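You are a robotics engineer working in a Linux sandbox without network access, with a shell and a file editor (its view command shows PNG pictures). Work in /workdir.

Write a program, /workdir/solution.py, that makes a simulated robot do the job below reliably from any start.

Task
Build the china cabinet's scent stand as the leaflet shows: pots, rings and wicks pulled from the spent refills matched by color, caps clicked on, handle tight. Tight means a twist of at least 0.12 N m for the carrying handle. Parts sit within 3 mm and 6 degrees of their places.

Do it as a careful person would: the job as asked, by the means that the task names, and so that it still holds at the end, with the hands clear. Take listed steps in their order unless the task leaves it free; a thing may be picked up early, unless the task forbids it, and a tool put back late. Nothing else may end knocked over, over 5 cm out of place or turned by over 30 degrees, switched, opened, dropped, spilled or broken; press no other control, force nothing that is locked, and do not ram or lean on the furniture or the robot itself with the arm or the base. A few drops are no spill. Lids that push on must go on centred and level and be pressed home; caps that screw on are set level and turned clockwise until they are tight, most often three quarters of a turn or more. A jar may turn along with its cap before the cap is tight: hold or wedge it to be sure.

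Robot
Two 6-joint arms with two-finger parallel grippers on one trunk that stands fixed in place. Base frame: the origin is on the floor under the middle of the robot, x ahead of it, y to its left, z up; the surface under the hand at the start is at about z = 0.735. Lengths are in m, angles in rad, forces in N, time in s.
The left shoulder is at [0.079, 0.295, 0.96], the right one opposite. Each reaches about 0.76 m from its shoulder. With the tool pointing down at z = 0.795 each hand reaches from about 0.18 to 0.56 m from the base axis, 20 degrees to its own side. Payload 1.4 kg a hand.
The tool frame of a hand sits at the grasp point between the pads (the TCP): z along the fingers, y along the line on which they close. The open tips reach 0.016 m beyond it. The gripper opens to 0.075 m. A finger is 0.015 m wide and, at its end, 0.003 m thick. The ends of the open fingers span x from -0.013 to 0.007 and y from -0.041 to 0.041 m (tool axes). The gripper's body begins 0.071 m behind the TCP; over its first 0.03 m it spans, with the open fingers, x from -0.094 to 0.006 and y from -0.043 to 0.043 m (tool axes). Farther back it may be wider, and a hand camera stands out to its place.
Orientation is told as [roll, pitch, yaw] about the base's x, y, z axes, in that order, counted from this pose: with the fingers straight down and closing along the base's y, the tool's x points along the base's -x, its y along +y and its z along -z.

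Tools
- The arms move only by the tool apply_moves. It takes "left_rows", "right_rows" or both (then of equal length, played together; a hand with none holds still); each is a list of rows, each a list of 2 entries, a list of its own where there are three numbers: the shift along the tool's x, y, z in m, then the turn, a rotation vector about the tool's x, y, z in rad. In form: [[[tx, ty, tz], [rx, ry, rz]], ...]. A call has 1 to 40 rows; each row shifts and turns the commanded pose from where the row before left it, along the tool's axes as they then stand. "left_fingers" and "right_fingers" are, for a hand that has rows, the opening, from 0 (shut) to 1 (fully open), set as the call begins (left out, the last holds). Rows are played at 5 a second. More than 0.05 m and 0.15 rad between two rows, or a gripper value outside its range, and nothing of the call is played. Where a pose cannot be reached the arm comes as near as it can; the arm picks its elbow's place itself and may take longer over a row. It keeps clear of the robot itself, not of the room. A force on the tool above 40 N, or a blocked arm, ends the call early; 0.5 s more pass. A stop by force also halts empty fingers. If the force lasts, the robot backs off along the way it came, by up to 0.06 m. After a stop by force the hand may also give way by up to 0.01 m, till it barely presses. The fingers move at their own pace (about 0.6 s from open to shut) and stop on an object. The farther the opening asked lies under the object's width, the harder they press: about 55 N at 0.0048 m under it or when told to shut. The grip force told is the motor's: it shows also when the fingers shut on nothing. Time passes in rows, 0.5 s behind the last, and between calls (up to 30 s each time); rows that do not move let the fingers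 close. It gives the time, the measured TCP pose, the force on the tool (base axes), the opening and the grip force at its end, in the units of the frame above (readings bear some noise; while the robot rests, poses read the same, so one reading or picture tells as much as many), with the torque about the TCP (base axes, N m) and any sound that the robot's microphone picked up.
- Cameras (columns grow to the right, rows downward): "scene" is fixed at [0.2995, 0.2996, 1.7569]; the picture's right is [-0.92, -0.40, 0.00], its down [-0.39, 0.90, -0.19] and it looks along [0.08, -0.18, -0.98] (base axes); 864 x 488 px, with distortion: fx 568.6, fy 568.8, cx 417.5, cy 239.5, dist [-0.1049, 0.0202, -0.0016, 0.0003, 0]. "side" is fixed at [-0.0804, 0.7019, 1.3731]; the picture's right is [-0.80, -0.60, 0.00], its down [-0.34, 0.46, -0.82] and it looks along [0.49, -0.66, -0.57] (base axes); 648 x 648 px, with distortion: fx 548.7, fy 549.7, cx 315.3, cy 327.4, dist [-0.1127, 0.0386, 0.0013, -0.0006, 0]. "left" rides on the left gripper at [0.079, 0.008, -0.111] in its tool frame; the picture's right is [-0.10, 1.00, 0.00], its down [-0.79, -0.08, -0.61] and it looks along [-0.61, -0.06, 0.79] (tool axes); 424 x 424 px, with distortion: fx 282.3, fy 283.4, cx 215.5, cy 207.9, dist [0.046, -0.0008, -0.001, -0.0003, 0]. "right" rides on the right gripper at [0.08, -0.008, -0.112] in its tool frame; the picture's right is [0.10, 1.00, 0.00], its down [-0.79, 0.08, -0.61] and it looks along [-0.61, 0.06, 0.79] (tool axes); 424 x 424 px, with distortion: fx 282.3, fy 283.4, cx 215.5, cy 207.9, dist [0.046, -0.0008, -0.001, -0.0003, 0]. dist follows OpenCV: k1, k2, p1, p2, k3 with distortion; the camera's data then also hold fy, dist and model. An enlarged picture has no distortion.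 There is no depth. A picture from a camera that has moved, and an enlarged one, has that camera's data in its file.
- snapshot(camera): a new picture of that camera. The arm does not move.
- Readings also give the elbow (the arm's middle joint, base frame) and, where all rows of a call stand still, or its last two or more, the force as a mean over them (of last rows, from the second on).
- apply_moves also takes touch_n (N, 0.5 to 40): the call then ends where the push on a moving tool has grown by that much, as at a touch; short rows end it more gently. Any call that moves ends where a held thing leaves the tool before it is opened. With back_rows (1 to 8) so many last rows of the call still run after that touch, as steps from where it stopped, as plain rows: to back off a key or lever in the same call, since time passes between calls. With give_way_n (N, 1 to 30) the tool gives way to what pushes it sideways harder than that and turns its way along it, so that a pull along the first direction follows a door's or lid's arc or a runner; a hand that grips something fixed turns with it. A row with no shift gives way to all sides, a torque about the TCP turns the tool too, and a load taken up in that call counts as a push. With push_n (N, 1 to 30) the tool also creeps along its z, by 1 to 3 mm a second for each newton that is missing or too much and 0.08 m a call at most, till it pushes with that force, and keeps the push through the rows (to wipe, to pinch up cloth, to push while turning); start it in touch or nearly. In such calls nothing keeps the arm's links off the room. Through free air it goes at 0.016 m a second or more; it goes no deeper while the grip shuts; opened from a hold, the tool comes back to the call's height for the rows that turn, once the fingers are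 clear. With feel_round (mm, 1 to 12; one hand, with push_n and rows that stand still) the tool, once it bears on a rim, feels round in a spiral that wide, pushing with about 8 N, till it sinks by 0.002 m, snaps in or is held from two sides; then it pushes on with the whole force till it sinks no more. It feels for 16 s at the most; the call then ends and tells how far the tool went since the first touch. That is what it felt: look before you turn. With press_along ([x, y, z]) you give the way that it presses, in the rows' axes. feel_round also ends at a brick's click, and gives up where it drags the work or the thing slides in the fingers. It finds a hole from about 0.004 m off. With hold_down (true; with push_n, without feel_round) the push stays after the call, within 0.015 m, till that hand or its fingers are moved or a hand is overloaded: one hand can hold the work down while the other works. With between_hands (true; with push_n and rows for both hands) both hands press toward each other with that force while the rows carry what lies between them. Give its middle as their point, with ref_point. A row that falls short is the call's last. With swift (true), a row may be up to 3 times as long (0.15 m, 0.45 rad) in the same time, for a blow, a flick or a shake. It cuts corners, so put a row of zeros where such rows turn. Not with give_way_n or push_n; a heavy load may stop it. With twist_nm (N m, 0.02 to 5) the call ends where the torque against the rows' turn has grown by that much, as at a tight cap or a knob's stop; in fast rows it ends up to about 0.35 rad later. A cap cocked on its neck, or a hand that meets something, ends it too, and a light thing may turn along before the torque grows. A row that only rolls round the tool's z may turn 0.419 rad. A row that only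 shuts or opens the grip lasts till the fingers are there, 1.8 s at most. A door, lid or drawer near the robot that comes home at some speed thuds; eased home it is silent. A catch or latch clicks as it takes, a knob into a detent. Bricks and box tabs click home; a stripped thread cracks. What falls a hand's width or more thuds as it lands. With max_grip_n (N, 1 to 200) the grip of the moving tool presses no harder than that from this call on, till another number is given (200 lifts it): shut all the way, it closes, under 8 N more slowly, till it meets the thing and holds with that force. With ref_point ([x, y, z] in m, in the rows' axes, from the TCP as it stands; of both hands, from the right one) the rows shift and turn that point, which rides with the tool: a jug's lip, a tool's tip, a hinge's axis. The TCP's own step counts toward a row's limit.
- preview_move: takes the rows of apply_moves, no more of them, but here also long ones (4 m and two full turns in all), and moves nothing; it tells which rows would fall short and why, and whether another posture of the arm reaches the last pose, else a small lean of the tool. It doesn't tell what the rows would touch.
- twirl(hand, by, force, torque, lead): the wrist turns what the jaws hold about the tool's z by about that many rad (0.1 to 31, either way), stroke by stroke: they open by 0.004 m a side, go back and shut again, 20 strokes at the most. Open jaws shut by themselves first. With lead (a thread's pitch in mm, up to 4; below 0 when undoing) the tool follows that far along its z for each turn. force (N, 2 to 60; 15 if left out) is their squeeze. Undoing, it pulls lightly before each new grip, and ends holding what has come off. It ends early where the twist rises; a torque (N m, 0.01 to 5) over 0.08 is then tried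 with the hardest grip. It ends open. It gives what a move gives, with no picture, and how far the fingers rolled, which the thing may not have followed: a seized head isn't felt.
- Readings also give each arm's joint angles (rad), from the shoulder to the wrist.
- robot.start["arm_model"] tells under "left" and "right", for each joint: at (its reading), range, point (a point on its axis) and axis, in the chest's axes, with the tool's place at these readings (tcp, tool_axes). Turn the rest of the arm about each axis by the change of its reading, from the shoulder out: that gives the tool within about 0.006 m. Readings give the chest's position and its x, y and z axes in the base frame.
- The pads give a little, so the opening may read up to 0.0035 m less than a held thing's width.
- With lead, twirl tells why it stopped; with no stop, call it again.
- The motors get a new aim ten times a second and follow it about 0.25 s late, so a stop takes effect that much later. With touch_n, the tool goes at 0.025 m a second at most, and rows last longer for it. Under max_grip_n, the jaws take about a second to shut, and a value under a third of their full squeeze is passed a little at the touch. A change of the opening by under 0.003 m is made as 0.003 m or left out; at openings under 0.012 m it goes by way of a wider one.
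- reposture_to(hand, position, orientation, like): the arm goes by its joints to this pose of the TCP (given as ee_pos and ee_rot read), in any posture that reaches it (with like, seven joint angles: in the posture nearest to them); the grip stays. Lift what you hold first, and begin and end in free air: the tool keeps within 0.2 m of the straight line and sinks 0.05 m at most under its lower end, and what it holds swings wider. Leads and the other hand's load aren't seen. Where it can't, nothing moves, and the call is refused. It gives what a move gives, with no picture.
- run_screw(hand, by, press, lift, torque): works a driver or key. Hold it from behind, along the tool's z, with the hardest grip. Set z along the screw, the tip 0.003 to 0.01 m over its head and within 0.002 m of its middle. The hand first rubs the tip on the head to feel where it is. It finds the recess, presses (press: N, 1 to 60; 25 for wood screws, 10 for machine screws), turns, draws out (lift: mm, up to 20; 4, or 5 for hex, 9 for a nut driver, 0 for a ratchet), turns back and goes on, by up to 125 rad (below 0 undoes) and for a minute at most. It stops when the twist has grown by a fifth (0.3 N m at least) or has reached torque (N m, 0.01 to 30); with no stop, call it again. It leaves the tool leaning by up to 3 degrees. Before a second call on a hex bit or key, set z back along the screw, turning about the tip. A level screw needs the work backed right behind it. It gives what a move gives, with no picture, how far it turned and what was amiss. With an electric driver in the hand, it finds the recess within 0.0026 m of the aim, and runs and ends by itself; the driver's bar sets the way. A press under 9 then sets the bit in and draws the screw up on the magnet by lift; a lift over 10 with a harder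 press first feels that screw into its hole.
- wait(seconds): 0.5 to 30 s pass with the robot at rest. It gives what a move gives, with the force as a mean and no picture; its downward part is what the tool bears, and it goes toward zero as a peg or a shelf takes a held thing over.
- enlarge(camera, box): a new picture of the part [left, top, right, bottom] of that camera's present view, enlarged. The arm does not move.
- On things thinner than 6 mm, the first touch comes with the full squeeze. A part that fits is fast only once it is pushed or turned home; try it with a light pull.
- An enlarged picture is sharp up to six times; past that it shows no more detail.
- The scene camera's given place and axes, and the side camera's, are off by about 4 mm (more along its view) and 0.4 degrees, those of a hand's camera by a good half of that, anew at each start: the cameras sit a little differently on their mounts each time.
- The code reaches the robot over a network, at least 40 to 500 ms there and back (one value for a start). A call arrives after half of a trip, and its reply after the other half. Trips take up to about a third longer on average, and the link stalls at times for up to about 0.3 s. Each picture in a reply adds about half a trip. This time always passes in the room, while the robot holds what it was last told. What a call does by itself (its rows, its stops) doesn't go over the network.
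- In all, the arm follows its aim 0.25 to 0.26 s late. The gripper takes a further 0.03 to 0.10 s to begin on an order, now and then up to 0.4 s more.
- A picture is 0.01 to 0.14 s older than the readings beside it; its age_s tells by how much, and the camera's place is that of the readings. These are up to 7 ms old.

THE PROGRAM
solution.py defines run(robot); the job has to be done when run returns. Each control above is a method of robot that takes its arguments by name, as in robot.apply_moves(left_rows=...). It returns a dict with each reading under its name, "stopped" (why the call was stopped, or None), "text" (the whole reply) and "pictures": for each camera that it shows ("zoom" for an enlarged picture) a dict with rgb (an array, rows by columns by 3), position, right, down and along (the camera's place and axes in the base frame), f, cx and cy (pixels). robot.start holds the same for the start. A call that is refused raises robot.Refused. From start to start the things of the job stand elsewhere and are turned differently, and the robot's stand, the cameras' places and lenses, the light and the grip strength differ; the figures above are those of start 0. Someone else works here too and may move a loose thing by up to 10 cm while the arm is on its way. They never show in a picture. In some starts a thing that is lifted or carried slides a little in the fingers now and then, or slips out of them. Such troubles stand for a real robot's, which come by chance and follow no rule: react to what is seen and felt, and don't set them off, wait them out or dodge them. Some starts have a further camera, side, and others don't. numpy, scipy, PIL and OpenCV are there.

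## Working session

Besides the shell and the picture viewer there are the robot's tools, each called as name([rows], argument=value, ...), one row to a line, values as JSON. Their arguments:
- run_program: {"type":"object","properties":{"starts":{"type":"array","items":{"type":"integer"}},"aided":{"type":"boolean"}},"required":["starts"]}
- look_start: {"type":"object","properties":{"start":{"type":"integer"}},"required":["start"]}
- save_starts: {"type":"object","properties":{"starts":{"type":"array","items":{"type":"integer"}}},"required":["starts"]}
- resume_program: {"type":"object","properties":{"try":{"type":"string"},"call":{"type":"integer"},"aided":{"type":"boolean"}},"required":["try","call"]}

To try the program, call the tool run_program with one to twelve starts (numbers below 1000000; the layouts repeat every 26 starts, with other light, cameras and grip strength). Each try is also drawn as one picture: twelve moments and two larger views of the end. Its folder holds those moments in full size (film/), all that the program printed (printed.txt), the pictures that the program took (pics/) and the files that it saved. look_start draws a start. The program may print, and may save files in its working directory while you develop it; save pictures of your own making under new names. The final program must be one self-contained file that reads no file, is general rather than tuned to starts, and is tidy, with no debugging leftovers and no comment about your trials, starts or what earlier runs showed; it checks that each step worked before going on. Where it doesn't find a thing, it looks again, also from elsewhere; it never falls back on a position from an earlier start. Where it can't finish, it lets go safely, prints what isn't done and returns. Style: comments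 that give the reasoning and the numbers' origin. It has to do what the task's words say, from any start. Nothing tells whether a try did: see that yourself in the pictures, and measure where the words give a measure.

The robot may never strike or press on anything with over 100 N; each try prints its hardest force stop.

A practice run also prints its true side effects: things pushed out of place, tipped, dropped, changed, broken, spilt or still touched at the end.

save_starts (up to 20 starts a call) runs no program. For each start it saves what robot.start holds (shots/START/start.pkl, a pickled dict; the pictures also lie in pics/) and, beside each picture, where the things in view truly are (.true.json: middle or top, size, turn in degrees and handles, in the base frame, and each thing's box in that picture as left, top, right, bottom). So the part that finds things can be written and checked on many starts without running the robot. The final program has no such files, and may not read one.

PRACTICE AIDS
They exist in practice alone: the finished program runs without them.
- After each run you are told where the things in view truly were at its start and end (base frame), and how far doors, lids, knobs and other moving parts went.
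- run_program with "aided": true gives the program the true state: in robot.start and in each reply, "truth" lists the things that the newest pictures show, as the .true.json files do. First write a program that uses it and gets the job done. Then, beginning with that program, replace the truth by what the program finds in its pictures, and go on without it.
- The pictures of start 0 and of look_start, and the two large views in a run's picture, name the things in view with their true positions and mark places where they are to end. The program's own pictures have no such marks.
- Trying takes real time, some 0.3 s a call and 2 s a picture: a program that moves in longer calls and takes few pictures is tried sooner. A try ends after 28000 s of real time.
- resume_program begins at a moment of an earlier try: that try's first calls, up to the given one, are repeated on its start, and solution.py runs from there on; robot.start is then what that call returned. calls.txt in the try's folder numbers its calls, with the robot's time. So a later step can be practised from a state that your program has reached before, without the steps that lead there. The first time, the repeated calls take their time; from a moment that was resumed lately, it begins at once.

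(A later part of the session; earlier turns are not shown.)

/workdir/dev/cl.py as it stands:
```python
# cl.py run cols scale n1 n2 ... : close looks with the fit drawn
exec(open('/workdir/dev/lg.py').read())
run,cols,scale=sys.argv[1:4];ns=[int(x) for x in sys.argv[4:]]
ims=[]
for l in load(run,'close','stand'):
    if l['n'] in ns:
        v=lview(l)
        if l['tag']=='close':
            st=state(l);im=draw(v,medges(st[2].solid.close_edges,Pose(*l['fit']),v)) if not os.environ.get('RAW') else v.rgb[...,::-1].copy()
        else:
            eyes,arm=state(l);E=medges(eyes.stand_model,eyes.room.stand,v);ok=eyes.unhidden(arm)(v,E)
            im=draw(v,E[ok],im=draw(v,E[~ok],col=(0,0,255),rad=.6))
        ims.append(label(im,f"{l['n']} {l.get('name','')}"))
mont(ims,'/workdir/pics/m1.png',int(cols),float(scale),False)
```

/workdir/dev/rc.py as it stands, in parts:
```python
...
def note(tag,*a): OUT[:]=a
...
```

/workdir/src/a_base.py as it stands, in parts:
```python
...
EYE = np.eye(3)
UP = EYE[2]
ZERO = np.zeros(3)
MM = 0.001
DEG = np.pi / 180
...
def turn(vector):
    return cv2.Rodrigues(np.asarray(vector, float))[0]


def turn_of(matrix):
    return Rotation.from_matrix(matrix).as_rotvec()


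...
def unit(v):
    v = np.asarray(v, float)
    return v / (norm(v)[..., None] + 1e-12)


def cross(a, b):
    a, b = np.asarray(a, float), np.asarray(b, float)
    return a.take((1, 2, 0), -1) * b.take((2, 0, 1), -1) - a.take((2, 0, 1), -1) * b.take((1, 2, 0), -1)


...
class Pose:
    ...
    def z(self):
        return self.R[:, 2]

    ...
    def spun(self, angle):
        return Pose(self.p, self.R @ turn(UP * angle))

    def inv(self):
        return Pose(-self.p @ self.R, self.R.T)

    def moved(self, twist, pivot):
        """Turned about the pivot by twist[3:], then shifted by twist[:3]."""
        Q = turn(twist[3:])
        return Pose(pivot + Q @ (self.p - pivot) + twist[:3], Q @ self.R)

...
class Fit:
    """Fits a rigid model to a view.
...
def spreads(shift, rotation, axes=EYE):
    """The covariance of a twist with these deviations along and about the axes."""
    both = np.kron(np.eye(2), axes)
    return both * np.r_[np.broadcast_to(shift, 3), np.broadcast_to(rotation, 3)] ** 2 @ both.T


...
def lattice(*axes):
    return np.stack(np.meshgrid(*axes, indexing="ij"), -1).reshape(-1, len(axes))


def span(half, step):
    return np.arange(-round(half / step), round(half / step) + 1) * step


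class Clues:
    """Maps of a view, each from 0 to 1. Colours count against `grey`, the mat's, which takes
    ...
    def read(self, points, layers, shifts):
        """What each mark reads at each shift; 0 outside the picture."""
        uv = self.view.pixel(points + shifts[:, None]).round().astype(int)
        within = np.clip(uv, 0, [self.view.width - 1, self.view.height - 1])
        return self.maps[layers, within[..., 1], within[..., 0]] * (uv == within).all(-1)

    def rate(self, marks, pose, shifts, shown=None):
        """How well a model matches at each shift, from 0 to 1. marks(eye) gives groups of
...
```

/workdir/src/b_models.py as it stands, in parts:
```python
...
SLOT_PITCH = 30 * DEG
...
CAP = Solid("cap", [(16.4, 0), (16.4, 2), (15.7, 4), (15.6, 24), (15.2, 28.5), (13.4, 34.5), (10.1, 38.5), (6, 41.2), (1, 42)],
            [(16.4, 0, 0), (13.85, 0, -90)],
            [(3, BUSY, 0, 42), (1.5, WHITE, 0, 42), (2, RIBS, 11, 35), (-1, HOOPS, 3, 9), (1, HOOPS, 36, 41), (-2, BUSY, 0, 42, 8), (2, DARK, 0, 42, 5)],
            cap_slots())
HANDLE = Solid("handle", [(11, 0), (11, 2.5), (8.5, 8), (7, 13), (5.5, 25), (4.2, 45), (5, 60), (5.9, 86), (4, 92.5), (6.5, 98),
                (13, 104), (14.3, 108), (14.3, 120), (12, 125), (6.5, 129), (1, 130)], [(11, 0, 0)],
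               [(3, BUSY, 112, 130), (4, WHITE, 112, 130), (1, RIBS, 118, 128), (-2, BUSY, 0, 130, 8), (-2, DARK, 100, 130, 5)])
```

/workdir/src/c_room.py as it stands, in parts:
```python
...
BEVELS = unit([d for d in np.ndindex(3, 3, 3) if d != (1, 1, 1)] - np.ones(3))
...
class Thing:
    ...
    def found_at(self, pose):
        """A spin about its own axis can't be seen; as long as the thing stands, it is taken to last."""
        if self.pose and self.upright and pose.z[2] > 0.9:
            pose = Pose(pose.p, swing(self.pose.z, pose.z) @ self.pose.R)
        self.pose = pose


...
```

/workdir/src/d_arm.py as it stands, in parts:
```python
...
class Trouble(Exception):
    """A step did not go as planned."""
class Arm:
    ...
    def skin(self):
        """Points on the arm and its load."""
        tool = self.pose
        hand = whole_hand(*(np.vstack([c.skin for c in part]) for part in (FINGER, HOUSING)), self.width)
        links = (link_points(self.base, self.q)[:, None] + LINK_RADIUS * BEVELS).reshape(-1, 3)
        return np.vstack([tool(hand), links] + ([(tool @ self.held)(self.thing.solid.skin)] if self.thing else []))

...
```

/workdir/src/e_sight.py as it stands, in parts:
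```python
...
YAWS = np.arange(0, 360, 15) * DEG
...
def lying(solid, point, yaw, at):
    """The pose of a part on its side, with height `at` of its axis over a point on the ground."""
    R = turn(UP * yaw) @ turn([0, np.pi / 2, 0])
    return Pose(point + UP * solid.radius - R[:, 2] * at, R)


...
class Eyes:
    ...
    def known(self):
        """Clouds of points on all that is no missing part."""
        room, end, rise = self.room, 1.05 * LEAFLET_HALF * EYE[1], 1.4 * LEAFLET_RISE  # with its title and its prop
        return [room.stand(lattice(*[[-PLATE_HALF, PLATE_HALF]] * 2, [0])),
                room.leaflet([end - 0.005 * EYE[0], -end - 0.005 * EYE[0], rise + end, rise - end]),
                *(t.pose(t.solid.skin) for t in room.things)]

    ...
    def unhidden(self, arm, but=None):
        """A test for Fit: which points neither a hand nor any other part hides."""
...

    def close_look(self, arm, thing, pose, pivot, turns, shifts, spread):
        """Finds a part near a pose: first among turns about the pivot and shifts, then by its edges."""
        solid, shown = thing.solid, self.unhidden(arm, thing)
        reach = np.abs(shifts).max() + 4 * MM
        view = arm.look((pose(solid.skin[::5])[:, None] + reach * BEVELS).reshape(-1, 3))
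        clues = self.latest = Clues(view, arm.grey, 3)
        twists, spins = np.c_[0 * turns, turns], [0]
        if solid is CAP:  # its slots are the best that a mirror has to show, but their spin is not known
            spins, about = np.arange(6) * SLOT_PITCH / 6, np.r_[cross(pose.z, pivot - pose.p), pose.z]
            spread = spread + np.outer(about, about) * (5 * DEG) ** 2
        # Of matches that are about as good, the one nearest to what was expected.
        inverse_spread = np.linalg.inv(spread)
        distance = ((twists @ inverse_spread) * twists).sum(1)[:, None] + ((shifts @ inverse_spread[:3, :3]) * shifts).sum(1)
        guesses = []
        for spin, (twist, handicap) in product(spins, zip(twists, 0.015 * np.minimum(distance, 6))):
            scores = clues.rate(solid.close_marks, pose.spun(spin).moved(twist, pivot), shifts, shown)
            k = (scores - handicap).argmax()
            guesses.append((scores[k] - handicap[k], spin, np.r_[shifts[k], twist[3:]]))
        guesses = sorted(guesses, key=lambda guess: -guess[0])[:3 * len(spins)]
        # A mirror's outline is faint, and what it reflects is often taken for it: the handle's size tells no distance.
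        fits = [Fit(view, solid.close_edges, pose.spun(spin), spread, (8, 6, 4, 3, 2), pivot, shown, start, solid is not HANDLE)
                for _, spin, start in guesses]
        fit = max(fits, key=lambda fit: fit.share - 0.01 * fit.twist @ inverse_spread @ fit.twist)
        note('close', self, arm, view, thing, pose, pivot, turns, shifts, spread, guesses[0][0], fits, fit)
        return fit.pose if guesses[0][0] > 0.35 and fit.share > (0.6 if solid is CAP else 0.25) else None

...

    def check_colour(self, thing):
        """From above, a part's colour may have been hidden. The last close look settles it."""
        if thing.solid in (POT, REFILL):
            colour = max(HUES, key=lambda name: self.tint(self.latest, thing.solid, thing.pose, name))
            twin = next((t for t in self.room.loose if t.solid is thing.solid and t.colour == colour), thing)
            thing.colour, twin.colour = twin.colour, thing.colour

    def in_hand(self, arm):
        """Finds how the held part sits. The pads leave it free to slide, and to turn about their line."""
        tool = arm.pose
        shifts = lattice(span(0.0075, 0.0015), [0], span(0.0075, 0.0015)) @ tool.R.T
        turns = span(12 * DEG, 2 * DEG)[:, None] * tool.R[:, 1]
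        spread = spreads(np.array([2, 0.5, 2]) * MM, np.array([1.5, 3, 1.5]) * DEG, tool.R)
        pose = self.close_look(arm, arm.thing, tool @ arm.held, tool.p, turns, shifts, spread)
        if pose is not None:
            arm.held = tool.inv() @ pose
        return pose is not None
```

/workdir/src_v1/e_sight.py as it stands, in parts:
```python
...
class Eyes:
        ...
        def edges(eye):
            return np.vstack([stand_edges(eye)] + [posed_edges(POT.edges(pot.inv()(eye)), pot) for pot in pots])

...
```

```bash
cd /workdir; sed -n 57,106p runs/027_start100/printed.txt | cut -c1-190; echo; sed -n 72,111p runs/027_start83/printed.txt | cut -c1-190
```

```text
[ 146 t  212 r  315 c  52] plan yellow refill left cost 0.0 at [0.3508 0.3329 0.7855] rest None
[ 149 t  224 r  324 c  53]   close left yellow refill  score 0.91 share 0.70/145 moved [-1.5  1.5 -0. ] [ 0.7 -1.5 -0. ] est-true [-15.8   2.4  -0. ] tilt 1.6/0 yaw -155/-99.0
[ 152 t  227 r  328 c  53] clasp left yellow refill lean 20 w 0.0055
[ 154 t  229 r  332 c  53]   close left yellow refill held score 0.92 share 0.67/109 moved [-0.5  0.1  2.2] [ 0.5 -1.9 -0. ] est-true [-16.9   2.6   0.8] tilt 2.4/1 yaw -164/-99.0
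[ 156 t  235 r  342 c  54]   close left yellow refill held score 0.96 share 0.82/109 moved [-0.1  0.8  0.4] [-0.4 -0.6  0.2] est-true [-11.9   2.    1.3] tilt 14.9/11 yaw 91/159.0
[ 159 t  242 r  352 c  54]   close right yellow refill  score 0.90 share 0.66/90 moved [-2.7  1.4  0.7] [-0.1 -0.5  0.1] est-true [-14.6   3.4   2. ] tilt 15.0/11 yaw 93/159.0
[ 163 t  247 r  360 c  54] clasp right yellow refill lean 76 w 0.0391
[ 164 t  250 r  367 c  54] pull ['heard: pop'] w 0.0055
[ 165 t  258 r  383 c  55] FAULT: dropping yellow wick
Setback: the yellow wick has slipped from the left hand.
[ 177 t  271 r  412 c  56] check stand share 0.67/853 [1.1 0.3] -0.1
[ 177 t  271 r  419 c  63] survey loose 9 built 7 missing []
[ 180 t  292 r  452 c  63]   close right yellow empty refill held score 0.94 share 0.73/52 moved [-0.1  0.5 -0.9] [-3.   0.5 -0.2] est-true [-12.3   3.3   2.8] tilt 18.2/12 yaw 89/159.0
[ 182 t  293 r  456 c  64]   close left yellow empty refill  score 0.81 share 0.69/100 moved [ 1.8 -1.5 -0.8] [ 2.1  0.4 -0.1] est-true [-10.6   1.8   2. ] tilt 16.2/12 yaw 87/159.0
[ 186 t  298 r  464 c  64] clasp left yellow empty refill lean 32 w 0.019
[ 191 t  312 r  490 c  65]   close left yellow empty refill held score 0.82 share 0.54/93 moved [ 2.1  0.5 -1. ] [ 0.3 -0.3  0. ] est-true [-15.3   2.    0.6] tilt 0.4/3 yaw -115/-99.0
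[ 195 t  317 r  499 c  65] down left yellow empty refill [0.3536 0.3357 0.743 ]
[ 201 t  320 r  507 c  66] check stand share 0.67/855 [1.1 0.3] -0.1
[ 201 t  320 r  514 c  73] survey loose 10 built 7 missing []
[ 201 t  320 r  514 c  73] plan yellow wick left cost 1.0 at [0.3009 0.071  0.7465] rest None
[ 204 t  333 r  524 c  74]   close left yellow wick  score 0.78 share 0.93/97 moved [-1.4  1.8  0.6] [1.3 0.1 3.8] est-true [-13.5   0.9   1.1] tilt 88.7/90 yaw 94/-177.0
[ 210 t  340 r  542 c  74] clasp left yellow wick lean 38 w 0.0
Setback: the fingers shut to 0.0 mm on the yellow wick.
[ 220 t  348 r  560 c  75] check stand share 0.67/859 [1.1 0.3] -0.1
[ 220 t  348 r  567 c  82] survey loose 10 built 7 missing []
[ 220 t  348 r  567 c  82] plan yellow wick left cost 1.0 at [0.3009 0.07   0.7465] rest None
[ 223 t  362 r  578 c  83]   close left yellow wick  score 0.80 share 0.92/97 moved [-1.   0.8  0.8] [1.2 0.1 3.7] est-true [-13.1   0.8   1.3] tilt 88.8/90 yaw 94/-177.0
[ 229 t  368 r  593 c  83] clasp left yellow wick lean 38 w 0.0
Setback: the fingers shut to 0.0 mm on the yellow wick.
[ 239 t  376 r  612 c  84] check stand share 0.67/862 [1.1 0.3] -0.1
[ 239 t  376 r  619 c  92] survey loose 10 built 7 missing []
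[ 239 t  376 r  620 c  92] plan yellow wick left cost 1.0 at [0.3039 0.067  0.7465] rest None
[ 242 t  390 r  630 c  93]   close left yellow wick  score 0.84 share 0.93/97 moved [-2.4  0.8  0.8] [1.3 0.1 2.7] est-true [-13.5   0.8   1.3] tilt 88.7/90 yaw 93/-178.0
[ 248 t  397 r  644 c  93] clasp left yellow wick lean 39 w 0.0
Setback: the fingers shut to 0.0 mm on the yellow wick.
[ 258 t  405 r  662 c  94] check stand share 0.67/853 [1.2 0.2] -0.2
[ 258 t  405 r  669 c 101] survey loose 10 built 7 missing []
[ 258 t  405 r  669 c 101] plan yellow wick left cost 5.1 at [0.3049 0.061  0.7465] rest None
[ 261 t  420 r  680 c 101]   close left yellow wick  score 0.54 share 0.32/96 moved [-2.4 -4.5 -1.3] [-0.  -0.   1.2] est-true [-14.5  -5.5  -0.8] tilt 90.0/90 yaw 91/-177.0
[ 267 t  426 r  694 c 102] clasp left yellow wick lean 51 w 0.0053
[ 270 t  437 r  706 c 102]   stand left moved [1.3 0.4 0.1]
[ 271 t  437 r  707 c 102]   close left yellow wick held score 0.93 share 0.97/29 moved [ 0.3  1.9 -0.2] [-0.5  0.5  0.3] est-true [-12.3   1.1  -7.3] tilt 0.6/1 yaw 77/-29.0
[ 273 t  438 r  710 c 103]   stand left moved [ 0.2  0.9 -0.1]
[ 273 t  438 r  710 c 103] above left yellow wick lean 38 miss [ 0.1 -0.1 57.8]
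[ 277 t  442 r  715 c 103] lowered yellow wick height 40.9 miss [ 1.2 -0.1]
[ 283 t  448 r  730 c 103]   stand left moved [-0.1 -2.2 -0.2]
[ 284 t  448 r  731 c 103]   close left yellow wick  score 0.86 share 0.88/40 moved [-1.3  1.4 -1.1] [-0.7  0.1  0. ] est-true [-13.1   3.4  -1.1] tilt 0.8/0 yaw 80/-29.0
[ 284 t  448 r  731 c 103] left yellow wick off seat [-1.4  0.9 -1.1]
[ 290 t  452 r  739 c 105] check stand share 0.65/855 [1.1 0.2] -0.0
[ 290 t  452 r  744 c 109] survey loose 9 built 8 missing []

[ 202 t  362 r  528 c  63] left yellow wick off seat [-0.   0.9  0.1]
[ 206 t  374 r  547 c  63]   close right yellow empty refill held score 0.84 share 0.70/50 moved [-1.1  4.2  1.7] [-0.4 -0.2  0. ] est-true [-4.   1.9  4.1] tilt 15.9/13 yaw 104/-175.0
[ 208 t  376 r  551 c  64]   close left yellow empty refill  score 0.89 share 0.67/99 moved [ 2.6  0.2 -2.9] [ 0.4  1.2 -0.3] est-true [-1.4  2.1  1.2] tilt 15.3/13 yaw 100/-175.0
[ 211 t  382 r  559 c  64] clasp left yellow empty refill lean 32 w 0.0192
[ 214 t  391 r  573 c  64] FAULT: dropping yellow empty refill
Setback: the yellow empty refill has slipped from the left hand.
[ 229 t  406 r  600 c  66] check stand share 0.65/944 [ 0.  -0.4] 0.1
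[ 229 t  406 r  610 c  76] survey loose 9 built 8 missing []
[ 229 t  406 r  614 c  77] plan yellow empty refill left cost 1.1 at [0.3001 0.0239 0.7637] rest [0.3856 0.1965 0.7675]
[ 231 t  429 r  627 c  78]   close left yellow empty refill  score 0.79 share 0.57/76 moved [ 4.1 -6.6 -0.7] [ 7.6  6.2 -5.8] est-true [ 1.2 -4.7  1. ] tilt 99.7/109 yaw -51/178.0
[ 234 t  434 r  631 c  78] clasp left yellow empty refill lean 38 w 0.0
Setback: the fingers shut to 0.0 mm on the yellow empty refill.
[ 246 t  445 r  649 c  80] check stand share 0.64/938 [-0.  -0.4] 0.1
[ 246 t  445 r  658 c  89] survey loose 9 built 8 missing []
[ 246 t  445 r  659 c  89] plan yellow empty refill right cost 0.6 at [0.3001 0.0239 0.7637] rest [ 0.4473 -0.1308  0.7645]
[ 249 t  469 r  674 c  90]   close right yellow empty refill  score 0.69 share 0.47/126 moved [-1.3  0.7 -1. ] [0.4 0.4 4.5] est-true [-4.2  2.6  0.7] tilt 90.6/109 yaw -40/178.0
[ 252 t  474 r  678 c  90] clasp right yellow empty refill lean 10 w 0.0186
[ 258 t  490 r  699 c  90] down right yellow empty refill [ 0.5092 -0.1478  0.7639]
[ 266 t  495 r  712 c  92] check stand share 0.64/950 [-0.  -0.4] 0.1
[ 266 t  495 r  720 c 100] survey loose 9 built 8 missing []
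[ 266 t  495 r  721 c 101] plan yellow empty refill left cost 1.8 at [ 0.4837 -0.1385  0.7637] rest [0.4765 0.2878 0.8088]
[ 268 t  516 r  733 c 101]   close left yellow empty refill  score 0.65 share 0.40/129 moved [-1.   2.3  2.3] [ 0.3  0.6 -7.7] est-true [-5.3  4.7  4. ] tilt 89.3/109 yaw 157/27.0
[ 274 t  524 r  741 c 101] clasp left yellow empty refill lean 51 w 0.0
Setback: the fingers shut to 0.0 mm on the yellow empty refill.
[ 286 t  536 r  759 c 104] check stand share 0.64/941 [-0.  -0.4] 0.1
[ 286 t  536 r  768 c 112] survey loose 9 built 8 missing []
[ 286 t  536 r  769 c 113] plan yellow empty refill left cost 1.8 at [ 0.523  -0.1414  0.7637] rest [0.4765 0.2878 0.8088]
[ 288 t  558 r  782 c 113]   close left yellow empty refill  score 0.70 share 0.60/129 moved [-3.8  3.8  2.3] [ 0.3  0.8 -5.9] est-true [-5.8  5.4  3. ] tilt 89.2/90 yaw 159/-111.0
[ 293 t  565 r  788 c 113] clasp left yellow empty refill lean 50 w 0.0188
[ 296 t  576 r  808 c 114]   close left yellow empty refill held score 0.81 share 0.78/55 moved [ 0.9  1.1 -1.5] [ 0.2  2.2 -0. ] est-true [-3.2  1.5  4.3] tilt 1.8/2 yaw -12/126.0
[ 300 t  583 r  819 c 114] down left yellow empty refill [0.4785 0.2886 0.743 ]
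[ 308 t  589 r  833 c 116] check stand share 0.64/945 [-0.  -0.4] 0.1
[ 308 t  589 r  839 c 122] survey loose 9 built 8 missing []
[ 308 t  589 r  840 c 122] plan yellow empty refill left cost 0.0 at [0.4801 0.2897 0.7735] rest None
[ 311 t  606 r  850 c 123]   close left yellow empty refill  score 0.76 share 0.56/124 moved [-1.3  0.9 -0.1] [ 0.2 -1.3  0. ] est-true [-4.3  2.6  0.4] tilt 1.3/0 yaw -173/125.0
[ 314 t  611 r  855 c 123] clasp left yellow empty refill lean 20 w 0.0196
[ 317 t  617 r  866 c 123]   close left yellow empty refill held score 0.77 share 0.56/98 moved [-0.5  1.6  1.5] [-1.3 -0.5  0. ] est-true [-4.1  2.6  1.8] tilt 1.0/2 yaw 101/53.0
[ 321 t  625 r  877 c 123] down left yellow empty refill [0.3617 0.2865 0.743 ]
[ 329 t  630 r  891 c 125] check stand share 0.64/942 [-0.  -0.4] 0.1
[ 329 t  630 r  899 c 131] survey loose 9 built 8 missing []
```

```bash
cd /workdir; grep -n "handle" runs/027_start91/printed.txt | head -5; sed -n 168,205p runs/027_start91/printed.txt | cut -c1-190; echo; sed -n 194,224p runs/027_start80/printed.txt | cut -c1-190; grep Setback runs/027_start91/printed.txt | sort | uniq -c
```

```text
187:[ 529 t  761 r 1221 c 162] plan handle left cost 1.2 at [0.6797 0.0399 0.808 ] rest None
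188:[ 532 t  770 r 1229 c 162]   close left handle  score 0.89 share 0.73/93 moved [ 1.  -0.5  0.3] [-0.2  0.2  0. ] est-true [15.6 -7.6  0.3] tilt 0.3/0 yaw 45/0.0
189:[ 536 t  775 r 1234 c 163] clasp left handle lean 52 w 0.0274
191:[ 540 t  780 r 1244 c 163]   close left handle held score 0.93 share 0.69/108 moved [ 0.1  0.3 -0.9] [-0.9  1.2  0. ] est-true [12.9 -7.   0.1] tilt 1.9/3 yaw 14/47.0
193:[ 548 t  787 r 1254 c 164] above left handle lean 54 miss [ 1.2  0.3 14.8]
[ 478 t  689 r 1101 c 149]   close left cap  score 0.84 share 0.87/180 moved [-0.2 -0.2  2.2] [-1.1 -0.1 -2.1] est-true [15.8 -6.6  2.6] tilt 91.1/90 yaw 103/-169.0
[ 482 t  696 r 1105 c 149] clasp left cap lean 50 w 0.0309
[ 486 t  707 r 1120 c 151]   close left cap held score 0.83 share 0.77/126 moved [-0.3 -0.5 -0.4] [-0.2 -0.6  2.6] est-true [13.7 -4.2 -2.3] tilt 1.3/1 yaw -122/96.0
[ 490 t  714 r 1130 c 151] down left cap [0.446  0.4005 0.743 ]
[ 496 t  717 r 1139 c 153] check stand share 0.67/598 [ 0.2 -0.1] -0.1
[ 496 t  717 r 1141 c 155] survey loose 6 built 11 missing []
[ 496 t  717 r 1142 c 155] plan cap left cost 0.1 at [0.4495 0.3947 0.764 ] rest None
[ 499 t  725 r 1148 c 156]   close left cap  score 0.83 share 0.81/215 moved [-0.6  4.8 -1.9] [ 0.3  0.8 -0.1] est-true [15.8 -3.5 -1.9] tilt 0.8/0 yaw -22/96.0
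[ 505 t  732 r 1154 c 156] clasp left cap lean 20 w 0.031
[ 508 t  738 r 1165 c 156]   stand left moved [ 0.6  2.1 -0.2]
[ 509 t  738 r 1169 c 159]   close left cap held score 0.84 share 0.82/159 moved [-0.3  0.5  0.9] [ 0.2 -0.5 -0.1] est-true [14.3 -5.   0.6] tilt 0.7/1 yaw -166/42.0
[ 511 t  742 r 1175 c 159]   stand left moved [ 0.1  0.  -0.6]
[ 513 t  744 r 1178 c 159] above left cap lean 20 miss [-0.   0.1 12.9]
[ 517 t  747 r 1185 c 159] lowered cap height 1.7 miss [-0.4 -0.2]
[ 518 t  748 r 1191 c 159] press 8.0 lag [-19.  13. -36.] F [-0.2  0.5  9.8] False
[ 519 t  750 r 1195 c 159] press 12.0 lag [-28.  18. -51.] F [ 3.4 -2.6 13.8] False
[ 520 t  751 r 1199 c 159] press 16.0 lag [-38.  25. -63.] F [ 0.6 -0.8 17.6] True
[ 529 t  761 r 1220 c 161] check stand share 0.65/504 [ 0.3 -0.2] -0.0
[ 529 t  761 r 1221 c 162] survey loose 5 built 12 missing []
[ 529 t  761 r 1221 c 162] plan handle left cost 1.2 at [0.6797 0.0399 0.808 ] rest None
[ 532 t  770 r 1229 c 162]   close left handle  score 0.89 share 0.73/93 moved [ 1.  -0.5  0.3] [-0.2  0.2  0. ] est-true [15.6 -7.6  0.3] tilt 0.3/0 yaw 45/0.0
[ 536 t  775 r 1234 c 163] clasp left handle lean 52 w 0.0274
[ 539 t  780 r 1243 c 163]   stand left moved [-0.5 -0.2 -1.3]
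[ 540 t  780 r 1244 c 163]   close left handle held score 0.93 share 0.69/108 moved [ 0.1  0.3 -0.9] [-0.9  1.2  0. ] est-true [12.9 -7.   0.1] tilt 1.9/3 yaw 14/47.0
[ 542 t  782 r 1247 c 164]   stand left moved [ 0.1 -0.1  0.2]
[ 548 t  787 r 1254 c 164] above left handle lean 54 miss [ 1.2  0.3 14.8]
[ 552 t  790 r 1259 c 164] lowered handle height 8.7 miss [7.8 1.4]
[ 554 t  792 r 1263 c 164]   close left handle held score 0.93 share 0.61/110 moved [-0.1 -0.1 -0.1] [ 0.3 -0.6 -0. ] est-true [16.6 -5.6  0.8] tilt 1.6/2 yaw -126/47.0
[ 556 t  793 r 1265 c 164]   stand left moved [ 0.1 -0.5 -0.3]
[ 560 t  797 r 1270 c 164] above left handle lean 53 miss [-0.4 -0.2 12.5]
[ 564 t  800 r 1275 c 164] lowered handle height 8.0 miss [6.3 0.8]
[ 566 t  801 r 1279 c 165]   close left handle held score 0.93 share 0.69/108 moved [ 0.2  0.6 -0. ] [ 0.1 -1.  -0.1] est-true [20.6 -3.2  0.3] tilt 1.3/3 yaw -121/47.0
[ 568 t  802 r 1282 c 165]   stand left moved [0.1 0.1 0.2]
[ 572 t  806 r 1286 c 165] above left handle lean 52 miss [ 0.5  0.1 13. ]
[ 576 t  809 r 1292 c 165] lowered handle height 8.8 miss [4.8 0.5]
[ 578 t  810 r 1296 c 166]   close left handle held score 0.93 share 0.73/104 moved [-0.  -0.1  0. ] [-0.8  2.   0.1] est-true [20.7 -3.9  0.7] tilt 2.0/6 yaw -12/46.0
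[ 580 t  811 r 1298 c 166]   stand left moved [-0.3 -0.8 -0.4]
[ 586 t  816 r 1305 c 166] above left handle lean 54 miss [-0.3  0.9 11. ]

[ 540 t  900 r 1370 c 245] plan handle right cost 0.1 at [ 0.5675 -0.0515  0.808 ] rest None
[ 543 t  910 r 1378 c 246]   close right handle  score 0.85 share 0.76/193 moved [-0.5 -0.5 -0.1] [ 0.   0.2 -0. ] est-true [ 2.   1.  -0.1] tilt 0.2/0 yaw -3/0.0
[ 549 t  917 r 1385 c 246] clasp right handle lean 27 w 0.0277
[ 550 t  918 r 1388 c 246] FAULT: dropping handle
Setback: the handle has slipped from the right hand.
[ 562 t  931 r 1409 c 247] check stand share 0.69/604 [0.2 0.2] 0.3
[ 562 t  931 r 1411 c 249] survey loose 5 built 12 missing []
[ 562 t  931 r 1411 c 249] plan handle right cost 0.1 at [ 0.5672 -0.0518  0.808 ] rest None
[ 565 t  941 r 1418 c 250]   close right handle  score 0.85 share 0.75/194 moved [-0.6  1.4  0. ] [0.  0.2 0. ] est-true [1.5 2.5 0. ] tilt 0.2/0 yaw -3/0.0
[ 571 t  948 r 1425 c 250] clasp right handle lean 27 w 0.0277
[ 574 t  955 r 1436 c 250]   stand right moved [-0.2 -0.6 -0.2]
[ 575 t  955 r 1438 c 251]   close right handle held score 0.91 share 0.63/159 moved [-0.4 -0.1  0.8] [-0.8 -0.7 -0. ] est-true [ 0.2  0.1 -0.4] tilt 1.1/0 yaw 103/94.0
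[ 577 t  957 r 1441 c 251]   stand right moved [-1.  -0.3 -0.7]
[ 583 t  963 r 1448 c 251] above right handle lean 28 miss [-0.6  0.5 12.1]
[ 587 t  966 r 1455 c 251] lowered handle height 7.0 miss [0.7 0.8]
[ 589 t  968 r 1458 c 252]   close right handle held score 0.91 share 0.65/159 moved [-0.2 -0.1  0.5] [ 0.9  0.3 -0. ] est-true [-1.   0.2 -0.6] tilt 1.3/1 yaw -79/94.0
[ 591 t  969 r 1461 c 252]   stand right moved [1.3 0.3 1. ]
[ 597 t  975 r 1468 c 252] above right handle lean 28 miss [ 0.2  0.7 12.7]
[ 601 t  978 r 1474 c 252] lowered handle height 0.2 miss [ 0.3 -0.1]
[ 602 t  986 r 1493 c 252] stroke turned 186 stops 0 T [ 0.13 -0.07  0.04]
[ 606 t 1000 r 1518 c 252] stroke turned 390 stops 0 T [ 0.17 -0.04  0.05]
[ 610 t 1015 r 1546 c 252] stroke turned 594 stops 0 T [0.08 0.02 0.02]
[ 614 t 1030 r 1573 c 252] stroke turned 797 stops 0 T [-0.12  0.58  0.03]
[ 618 t 1044 r 1601 c 252] stroke turned 1001 stops 0 T [ 0.16 -0.04  0.06]
[ 622 t 1059 r 1628 c 252] stroke turned 1204 stops 0 T [ 0.12 -0.02  0.01]
[ 627 t 1081 r 1676 c 252] stroke turned 1408 stops 0 T [-0.04  0.11  0.1 ]
[ 631 t 1093 r 1697 c 252] stroke turned 1435 stops 1 T [ 0.07 -0.01 -0.07]
[ 635 t 1098 r 1706 c 252] stroke turned 1440 stops 2 T [ 0.01  0.16 -0.01]
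[ 643 t 1107 r 1719 c 254] check stand share 0.68/561 [0.2 0.4] 0.3
[ 643 t 1107 r 1721 c 255] survey loose 4 built 13 missing []
The scent stand is built.
     10 Setback: the fingers miss the handle.
```

```bash
cd /workdir; sed -n 205,225p runs/027_start91/printed.txt | cut -c1-190; ls runs/027_start91 runs/027_start91/film; sed -n 586,602p runs/027_start91/calls.txt | cut -c1-200
```

```text
[ 586 t  816 r 1305 c 166] above left handle lean 54 miss [-0.3  0.9 11. ]
[ 590 t  820 r 1310 c 166] lowered handle height 8.2 miss [ 4.2 -0.9]
[ 592 t  821 r 1313 c 167]   close left handle held score 0.93 share 0.70/115 moved [-0.3 -0.7  0. ] [ 1.9 -4.7 -0.1] est-true [25.  -1.7  0.5] tilt 5.1/5 yaw -150/46.0
[ 594 t  822 r 1316 c 167]   stand left moved [ 0.3 -0.1  0.4]
[ 598 t  826 r 1320 c 167] above left handle lean 49 miss [ 0.1 -0.  13.6]
[ 602 t  829 r 1324 c 167] lowered handle height -1.7 miss [-0.2  0.1]
[ 603 t  833 r 1330 c 167] stroke turned 120 stops 0 T [0.04 0.01 0.03]
Setback: the fingers miss the handle.
[ 614 t  848 r 1349 c 168] check stand share 0.64/485 [ 0.3 -0.2] 0.0
[ 614 t  848 r 1350 c 169] survey loose 4 built 13 missing []
[ 617 t  856 r 1354 c 170]   stand left moved [ 0.6  0.9 -0.1]
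Setback: the fingers miss the handle.
[ 631 t  869 r 1364 c 171] check stand share 0.65/485 [ 0.3 -0.2] -0.0
[ 631 t  869 r 1365 c 172] survey loose 4 built 13 missing []
[ 634 t  877 r 1372 c 173]   stand left moved [0.4 0.9 0. ]
Setback: the fingers miss the handle.
[ 647 t  890 r 1387 c 175] check stand share 0.63/487 [ 0.3 -0.2] -0.0
[ 647 t  890 r 1388 c 176] survey loose 4 built 13 missing []
[ 650 t  898 r 1394 c 176]   stand left moved [0.6 0.5 0.2]
Setback: the fingers miss the handle.
[ 664 t  912 r 1409 c 178] check stand share 0.64/485 [ 0.3 -0.2] -0.0
runs/027_start91:
calls.txt
film
film.png
log.pkl
pics
printed.txt
solution.py

runs/027_start91/film:
00_0s.png
01_81s.png
02_126s.png
03_221s.png
04_324s.png
05_520s.png
06_587s.png
07_714s.png
08_802s.png
09_932s.png
10_995s.png
11_1041s.png
586 816.5 s apply_moves
587 817.2 s apply_moves
588 818.0 s apply_moves
589 818.7 s apply_moves
590 819.5 s apply_moves
591 820.6 s apply_moves
592 820.7 s enlarge
593 822.2 s apply_moves
594 822.2 s snapshot
595 823.4 s apply_moves
596 824.2 s apply_moves
597 825.0 s apply_moves
598 825.8 s apply_moves
599 826.6 s apply_moves
600 827.4 s apply_moves
601 828.1 s apply_moves
602 828.9 s apply_moves
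```

```bash
cd /workdir; python3 dev/cl.py 027_start91 3 1.1 540 554 566 578 592 594
```

```text
(no output)
```

View /workdir/pics/m1.png

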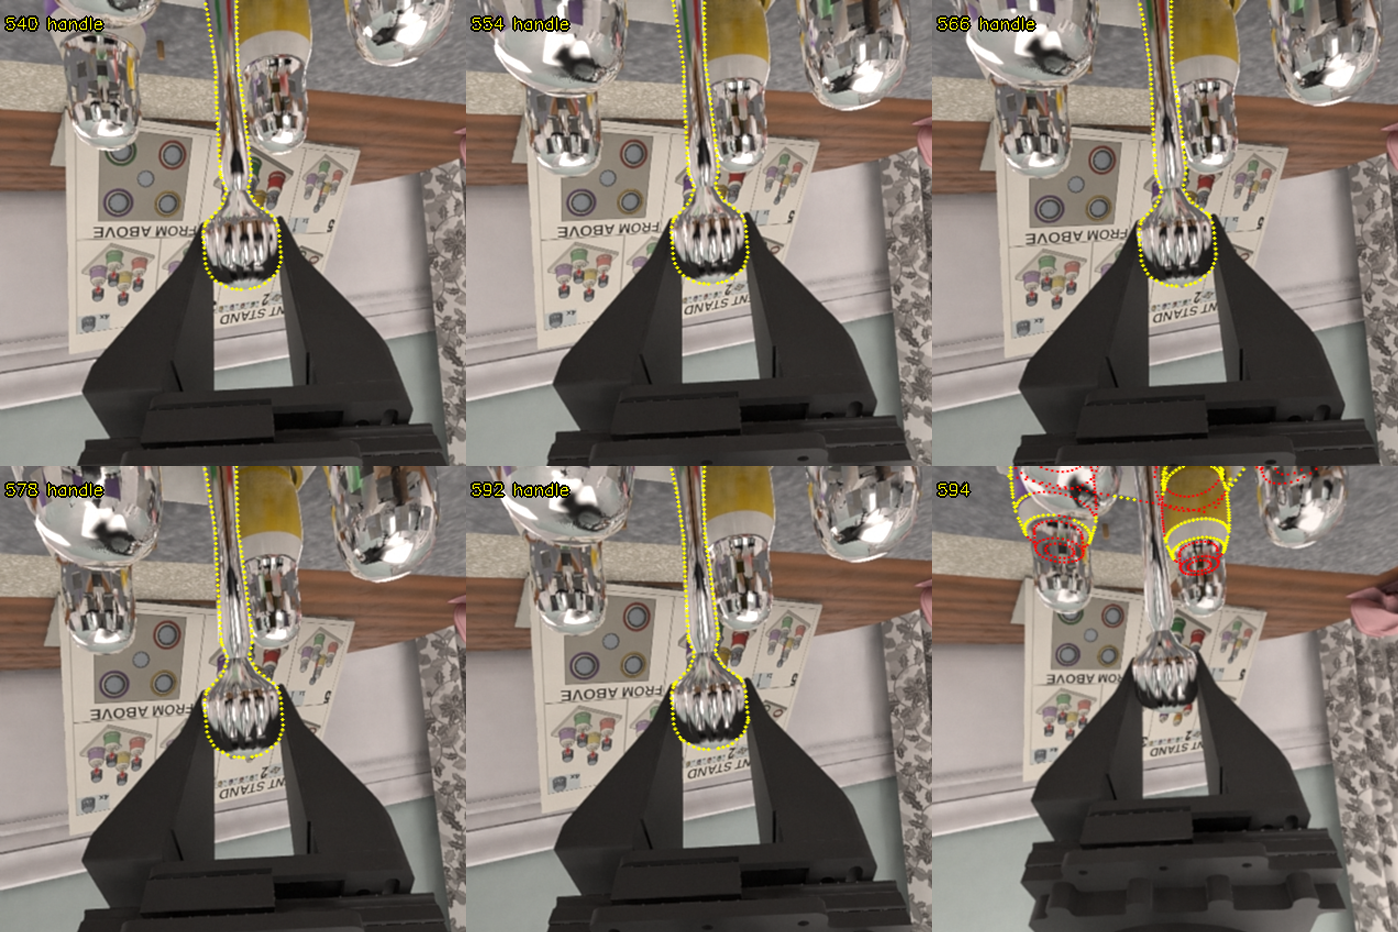

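```bash
cd /workdir; sed -n 152,200p runs/027_start100/printed.txt | grep "close\|plan" | cut -c1-190 | head -12; python3 dev/cl.py 027_start100 3 1.0 408 421 434 447 460 473
```

```text
[ 405 t  623 r 1024 c 147] plan cap right cost 1.7 at [ 0.6237 -0.1025  0.7514] rest [ 0.4086 -0.0544  0.7691]
[ 408 t  635 r 1035 c 150]   close right cap  score 0.68 share 0.54/187 moved [-4.2  0.9  2.3] [-2.9  3.7 -8.1] est-true [-6.5  8.4 -1.3] tilt 85.4/78 yaw -158/-38.0
[ 418 t  647 r 1050 c 155] plan cap right cost 1.7 at [ 0.6237 -0.1025  0.7514] rest [ 0.4086 -0.0544  0.7691]
[ 421 t  659 r 1058 c 158]   close right cap  score 0.68 share 0.55/177 moved [-4.3 -0.1  2.7] [-2.8  3.1 -1.4] est-true [-6.6  7.5 -0.9] tilt 85.9/78 yaw -151/-38.0
[ 431 t  670 r 1073 c 163] plan cap right cost 0.6 at [ 0.6247 -0.1015  0.7514] rest [ 0.4041 -0.0494  0.7637]
[ 434 t  682 r 1081 c 166]   close right cap  score 0.74 share 0.53/206 moved [-2.9 -0.6 -1.2] [ 1.4 -3.1 -6.5] est-true [-4.3  7.9 -4.8] tilt 93.4/78 yaw -157/-38.0
[ 444 t  694 r 1095 c 171] plan cap right cost 1.1 at [ 0.6237 -0.1025  0.7514] rest [ 0.4032 -0.0489  0.7629]
[ 447 t  706 r 1104 c 174]   close right cap  score 0.67 share 0.50/214 moved [ 1.9 -2.3 -0.1] [-0.8 -2.5 10.7] est-true [-0.4  5.2 -3.7] tilt 91.5/78 yaw -139/-38.0
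[ 457 t  718 r 1121 c 180] plan cap right cost 0.5 at [ 0.6247 -0.1025  0.7514] rest [ 0.4037 -0.0507  0.7637]
[ 460 t  730 r 1132 c 183]   close right cap  score 0.66 share 0.55/215 moved [-8.5  2.3 -0.3] [ -4.    4.5 -14.3] est-true [-9.9  9.8 -3.9] tilt 84.4/78 yaw -164/-38.0
[ 470 t  742 r 1152 c 189] plan cap right cost 0.8 at [ 0.6237 -0.1025  0.7514] rest [ 0.4939 -0.142   0.7631]
[ 473 t  755 r 1164 c 192]   close right cap  score 0.69 share 0.48/204 moved [-5.7 -5.6  1.5] [-3.7  0.1  2.1] est-true [-8.   1.9 -2.1] tilt 88.0/78 yaw -148/-38.0
```

View /workdir/pics/m1.png

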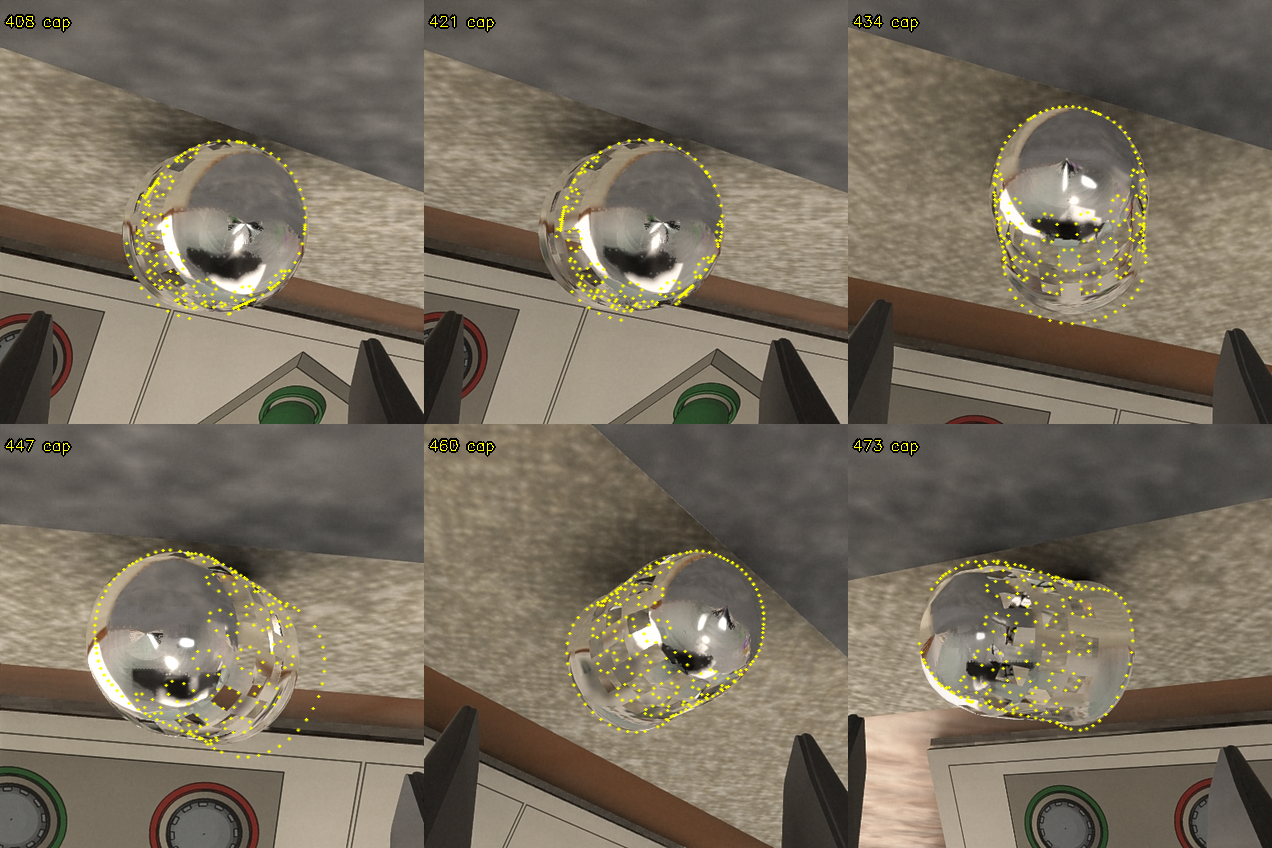

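```bash
cd /workdir; cp -r src src_v3; cat dev/ed.py; cat > /tmp/p1.py <<'EOF'
exec(open('/workdir/dev/ed.py').read())
s=open('/workdir/src/e_sight.py').read()
a=s.index('    def close_look(');b=s.index('    def check_colour(')
s=s[:a]+'''    def close_look(self, arm, thing, poses, pivot, turns, shifts, spread):
        """Finds a part near one of the poses: first among turns about the pivot and shifts, then
        by its edges. Gives the share of its edges that were found, and its pose."""
        solid, shown = thing.solid, self.unhidden(arm, thing)
        reach = np.abs(shifts).max() + 4 * MM
        view = arm.look((np.vstack([pose(solid.skin[::5]) for pose in poses])[:, None] + reach * BEVELS).reshape(-1, 3))
        clues = self.latest = Clues(view, arm.grey, 3)
        # A cap's slots are the best that this mirror has to show, but their spin is not known.
        twists, spins = np.c_[0 * turns, turns], np.arange(6 if solid is CAP else 1) * SLOT_PITCH / 6
        guesses, fits = [], []
        for pose, spin in product(poses, spins):
            about = np.r_[cross(pose.z, pivot - pose.p), pose.z]
            prior = spread + np.outer(about, about) * (5 * DEG) ** 2 * (solid is CAP)
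            # Of matches that are about as good, the one nearest to what was expected.
            inverse_prior = np.linalg.inv(prior)
            distance = ((twists @ inverse_prior) * twists).sum(1)[:, None] + ((shifts @ inverse_prior[:3, :3]) * shifts).sum(1)
            for twist, handicap in zip(twists, 0.015 * np.minimum(distance, 6)):
                scores = clues.rate(solid.close_marks, pose.spun(spin).moved(twist, pivot), shifts, shown)
                k = (scores - handicap).argmax()
                guesses.append((scores[k] - handicap[k], pose.spun(spin), prior, np.r_[shifts[k], twist[3:]]))
        guesses.sort(key=lambda guess: -guess[0])
        for _, pose, prior, start in guesses[:(3 if len(poses) == 1 else 8) * len(spins)]:
            # What a mirror reflects is often taken for its faint outline: the handle's size tells no distance.
            fit = Fit(view, solid.close_edges, pose, prior, (8, 6, 4, 3, 2), pivot, shown, start, solid is not HANDLE)
            fits.append((fit.share - 0.01 * fit.twist @ np.linalg.solve(prior, fit.twist), fit))
        fit = max(fits, key=lambda entry: entry[0])[1]
        note('close', self, arm, view, thing, poses[0], pivot, turns, shifts, spread, guesses[0][0], [f for _, f in fits], fit)
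        return (fit.share, fit.pose) if guesses[0][0] > 0.35 and fit.share > (0.6 if solid is CAP else 0.25) else (0, None)

    def inspect(self, arm, thing, tilt=1 * DEG):
        """Looks at a part before the hand goes in. Its pose is then right as the hand has it."""
        ahead = unit(thing.middle - (arm.pose @ arm.camera).p)
        across = unit(cross(ahead, UP))
        shifts = lattice(span(0.015, 0.0015), span(0.012, 0.0015), span(0.01, 0.01)) @ [across, cross(across, ahead), ahead]
        look, handed = partial(self.close_look, arm, thing), arm.other.thing is thing
        if thing.upright or handed:
            _, pose = look([thing.pose], thing.middle, lattice(*[span(tilt, 6 * DEG)] * 2, [0]), shifts,
                           spreads(np.array([6, 6, 4 if handed else 2]) * MM, tilt))
        else:
            share, pose = look([thing.pose], thing.middle, lattice([0], [0], span(24 * DEG, 8 * DEG)), shifts,
                               spreads(np.array([6, 6, 2]) * MM, np.array([3, 3, 12]) * DEG))
            if share < 0.65:  # it may point another way, or be propped on the mat's edge or on its own neck
                level = lying(thing.solid, thing.middle - UP * thing.solid.radius, 0, thing.solid.height / 2)
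                poses = [level.moved(np.r_[ZERO, turn_of(turn(UP * yaw) @ turn(EYE[1] * dip))], thing.middle)
                         for yaw in YAWS + np.arctan2(*thing.pose.z[[1, 0]]) for dip in span(15 * DEG, 15 * DEG)]
                other = look(poses, thing.middle, ZERO[None], shifts[1::3], spreads(np.array([6, 6, 4]) * MM, 7 * DEG))
                pose = other[1] if other[0] > share + 0.04 else pose
        if pose is None:
            raise Trouble(f"the {thing} is not where it was")
        thing.found_at(pose)

'''+s[b:]
s=s.replace("pose = self.close_look(arm, arm.thing, tool @ arm.held, tool.p","_, pose = self.close_look(arm, arm.thing, [tool @ arm.held], tool.p")
open('/workdir/src/e_sight.py','w').write(s)
EOF
python3 /tmp/p1.py; export OMP_NUM_THREADS=1; (python3 dev/rc.py 027_start100 cap 408 421 434 447 460 473; cp pics/m1.png pics/m2.png) & sleep 1; python3 dev/rc.py 027_start83 refill 231 249 268 288; cp pics/m1.png pics/m3.png; wait
```

```text
def edit(p,*pairs):
    p='/workdir/'+p;s=open(p).read()
    for a,b in pairs:
        assert s.count(a)==1,(p,a,s.count(a))
        s=s.replace(a,b)
    open(p,'w').write(s)
def between(p,a,b,new):
    p='/workdir/'+p;s=open(p).read();i=s.index(a);k=s.index(b,i) if b else len(s)
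    open(p,'w').write(s[:i]+new+s[k:])
231   ok 1.5s sc 0.80 sh 0.70/76 other 0.55 old 0.57 mv [ 1.2 -0.9 -0.2] e-t [-1.7  1.   1.5] tilt 111.0/109 yaw -45>-44/178.0
249   ok 1.7s sc 0.75 sh 0.50/115 other 0.43 old 0.47 mv [-1.2  0.1 -1.1] e-t [-4.1  2.   0.6] tilt 108.3/109 yaw -45>-47/178.0
268   ok 1.8s sc 0.70 sh 0.51/120 other 0.49 old 0.40 mv [0.2 1.5 0.7] e-t [-4.1  3.9  2.4] tilt 107.3/109 yaw 165>163/27.0
288   ok 1.7s sc 0.64 sh 0.48/82 other 0.47 old 0.60 mv [2.4 1.8 3.3] e-t [0.4 3.4 4. ] tilt 103.1/90 yaw 165>3/-111.0
408   ok 15.7s sc 0.79 sh 0.62/60 other 0.58 old 0.54 mv [-5.9  1.1  2.5] e-t [-8.2  8.6 -1.1] tilt 105.8/78 yaw -150>42/-38.0
421   ok 16.1s sc 0.80 sh 0.63/118 other 0.60 old 0.55 mv [2.5 0.5 1.1] e-t [ 0.2  8.  -2.5] tilt 103.4/78 yaw -150>19/-38.0
434   NO 16.7s sc 0.75 sh 0.55/164 other 0.56 old 0.53 mv [2.9 2.5 1.8] e-t [ 1.5 11.  -1.8] tilt 103.9/78 yaw -150>29/-38.0
447   NO 15.4s sc 0.80 sh 0.59/34 other 0.54 old 0.50 mv [-3.8 -3.7  1.8] e-t [-6.1  3.8 -1.8] tilt 107.0/78 yaw -150>2/-38.0
460   ok 16.5s sc 0.73 sh 0.78/213 other 0.56 old 0.55 mv [-11.4  -1.9   3.5] e-t [-12.7   5.6  -0.1] tilt 77.5/78 yaw -150>-159/-38.0
473   ok 16.9s sc 0.78 sh 0.80/212 other 0.62 old 0.48 mv [-10.2  -2.8   4.8] e-t [-12.5   4.7   1.2] tilt 77.6/78 yaw -150>-159/-38.0
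```

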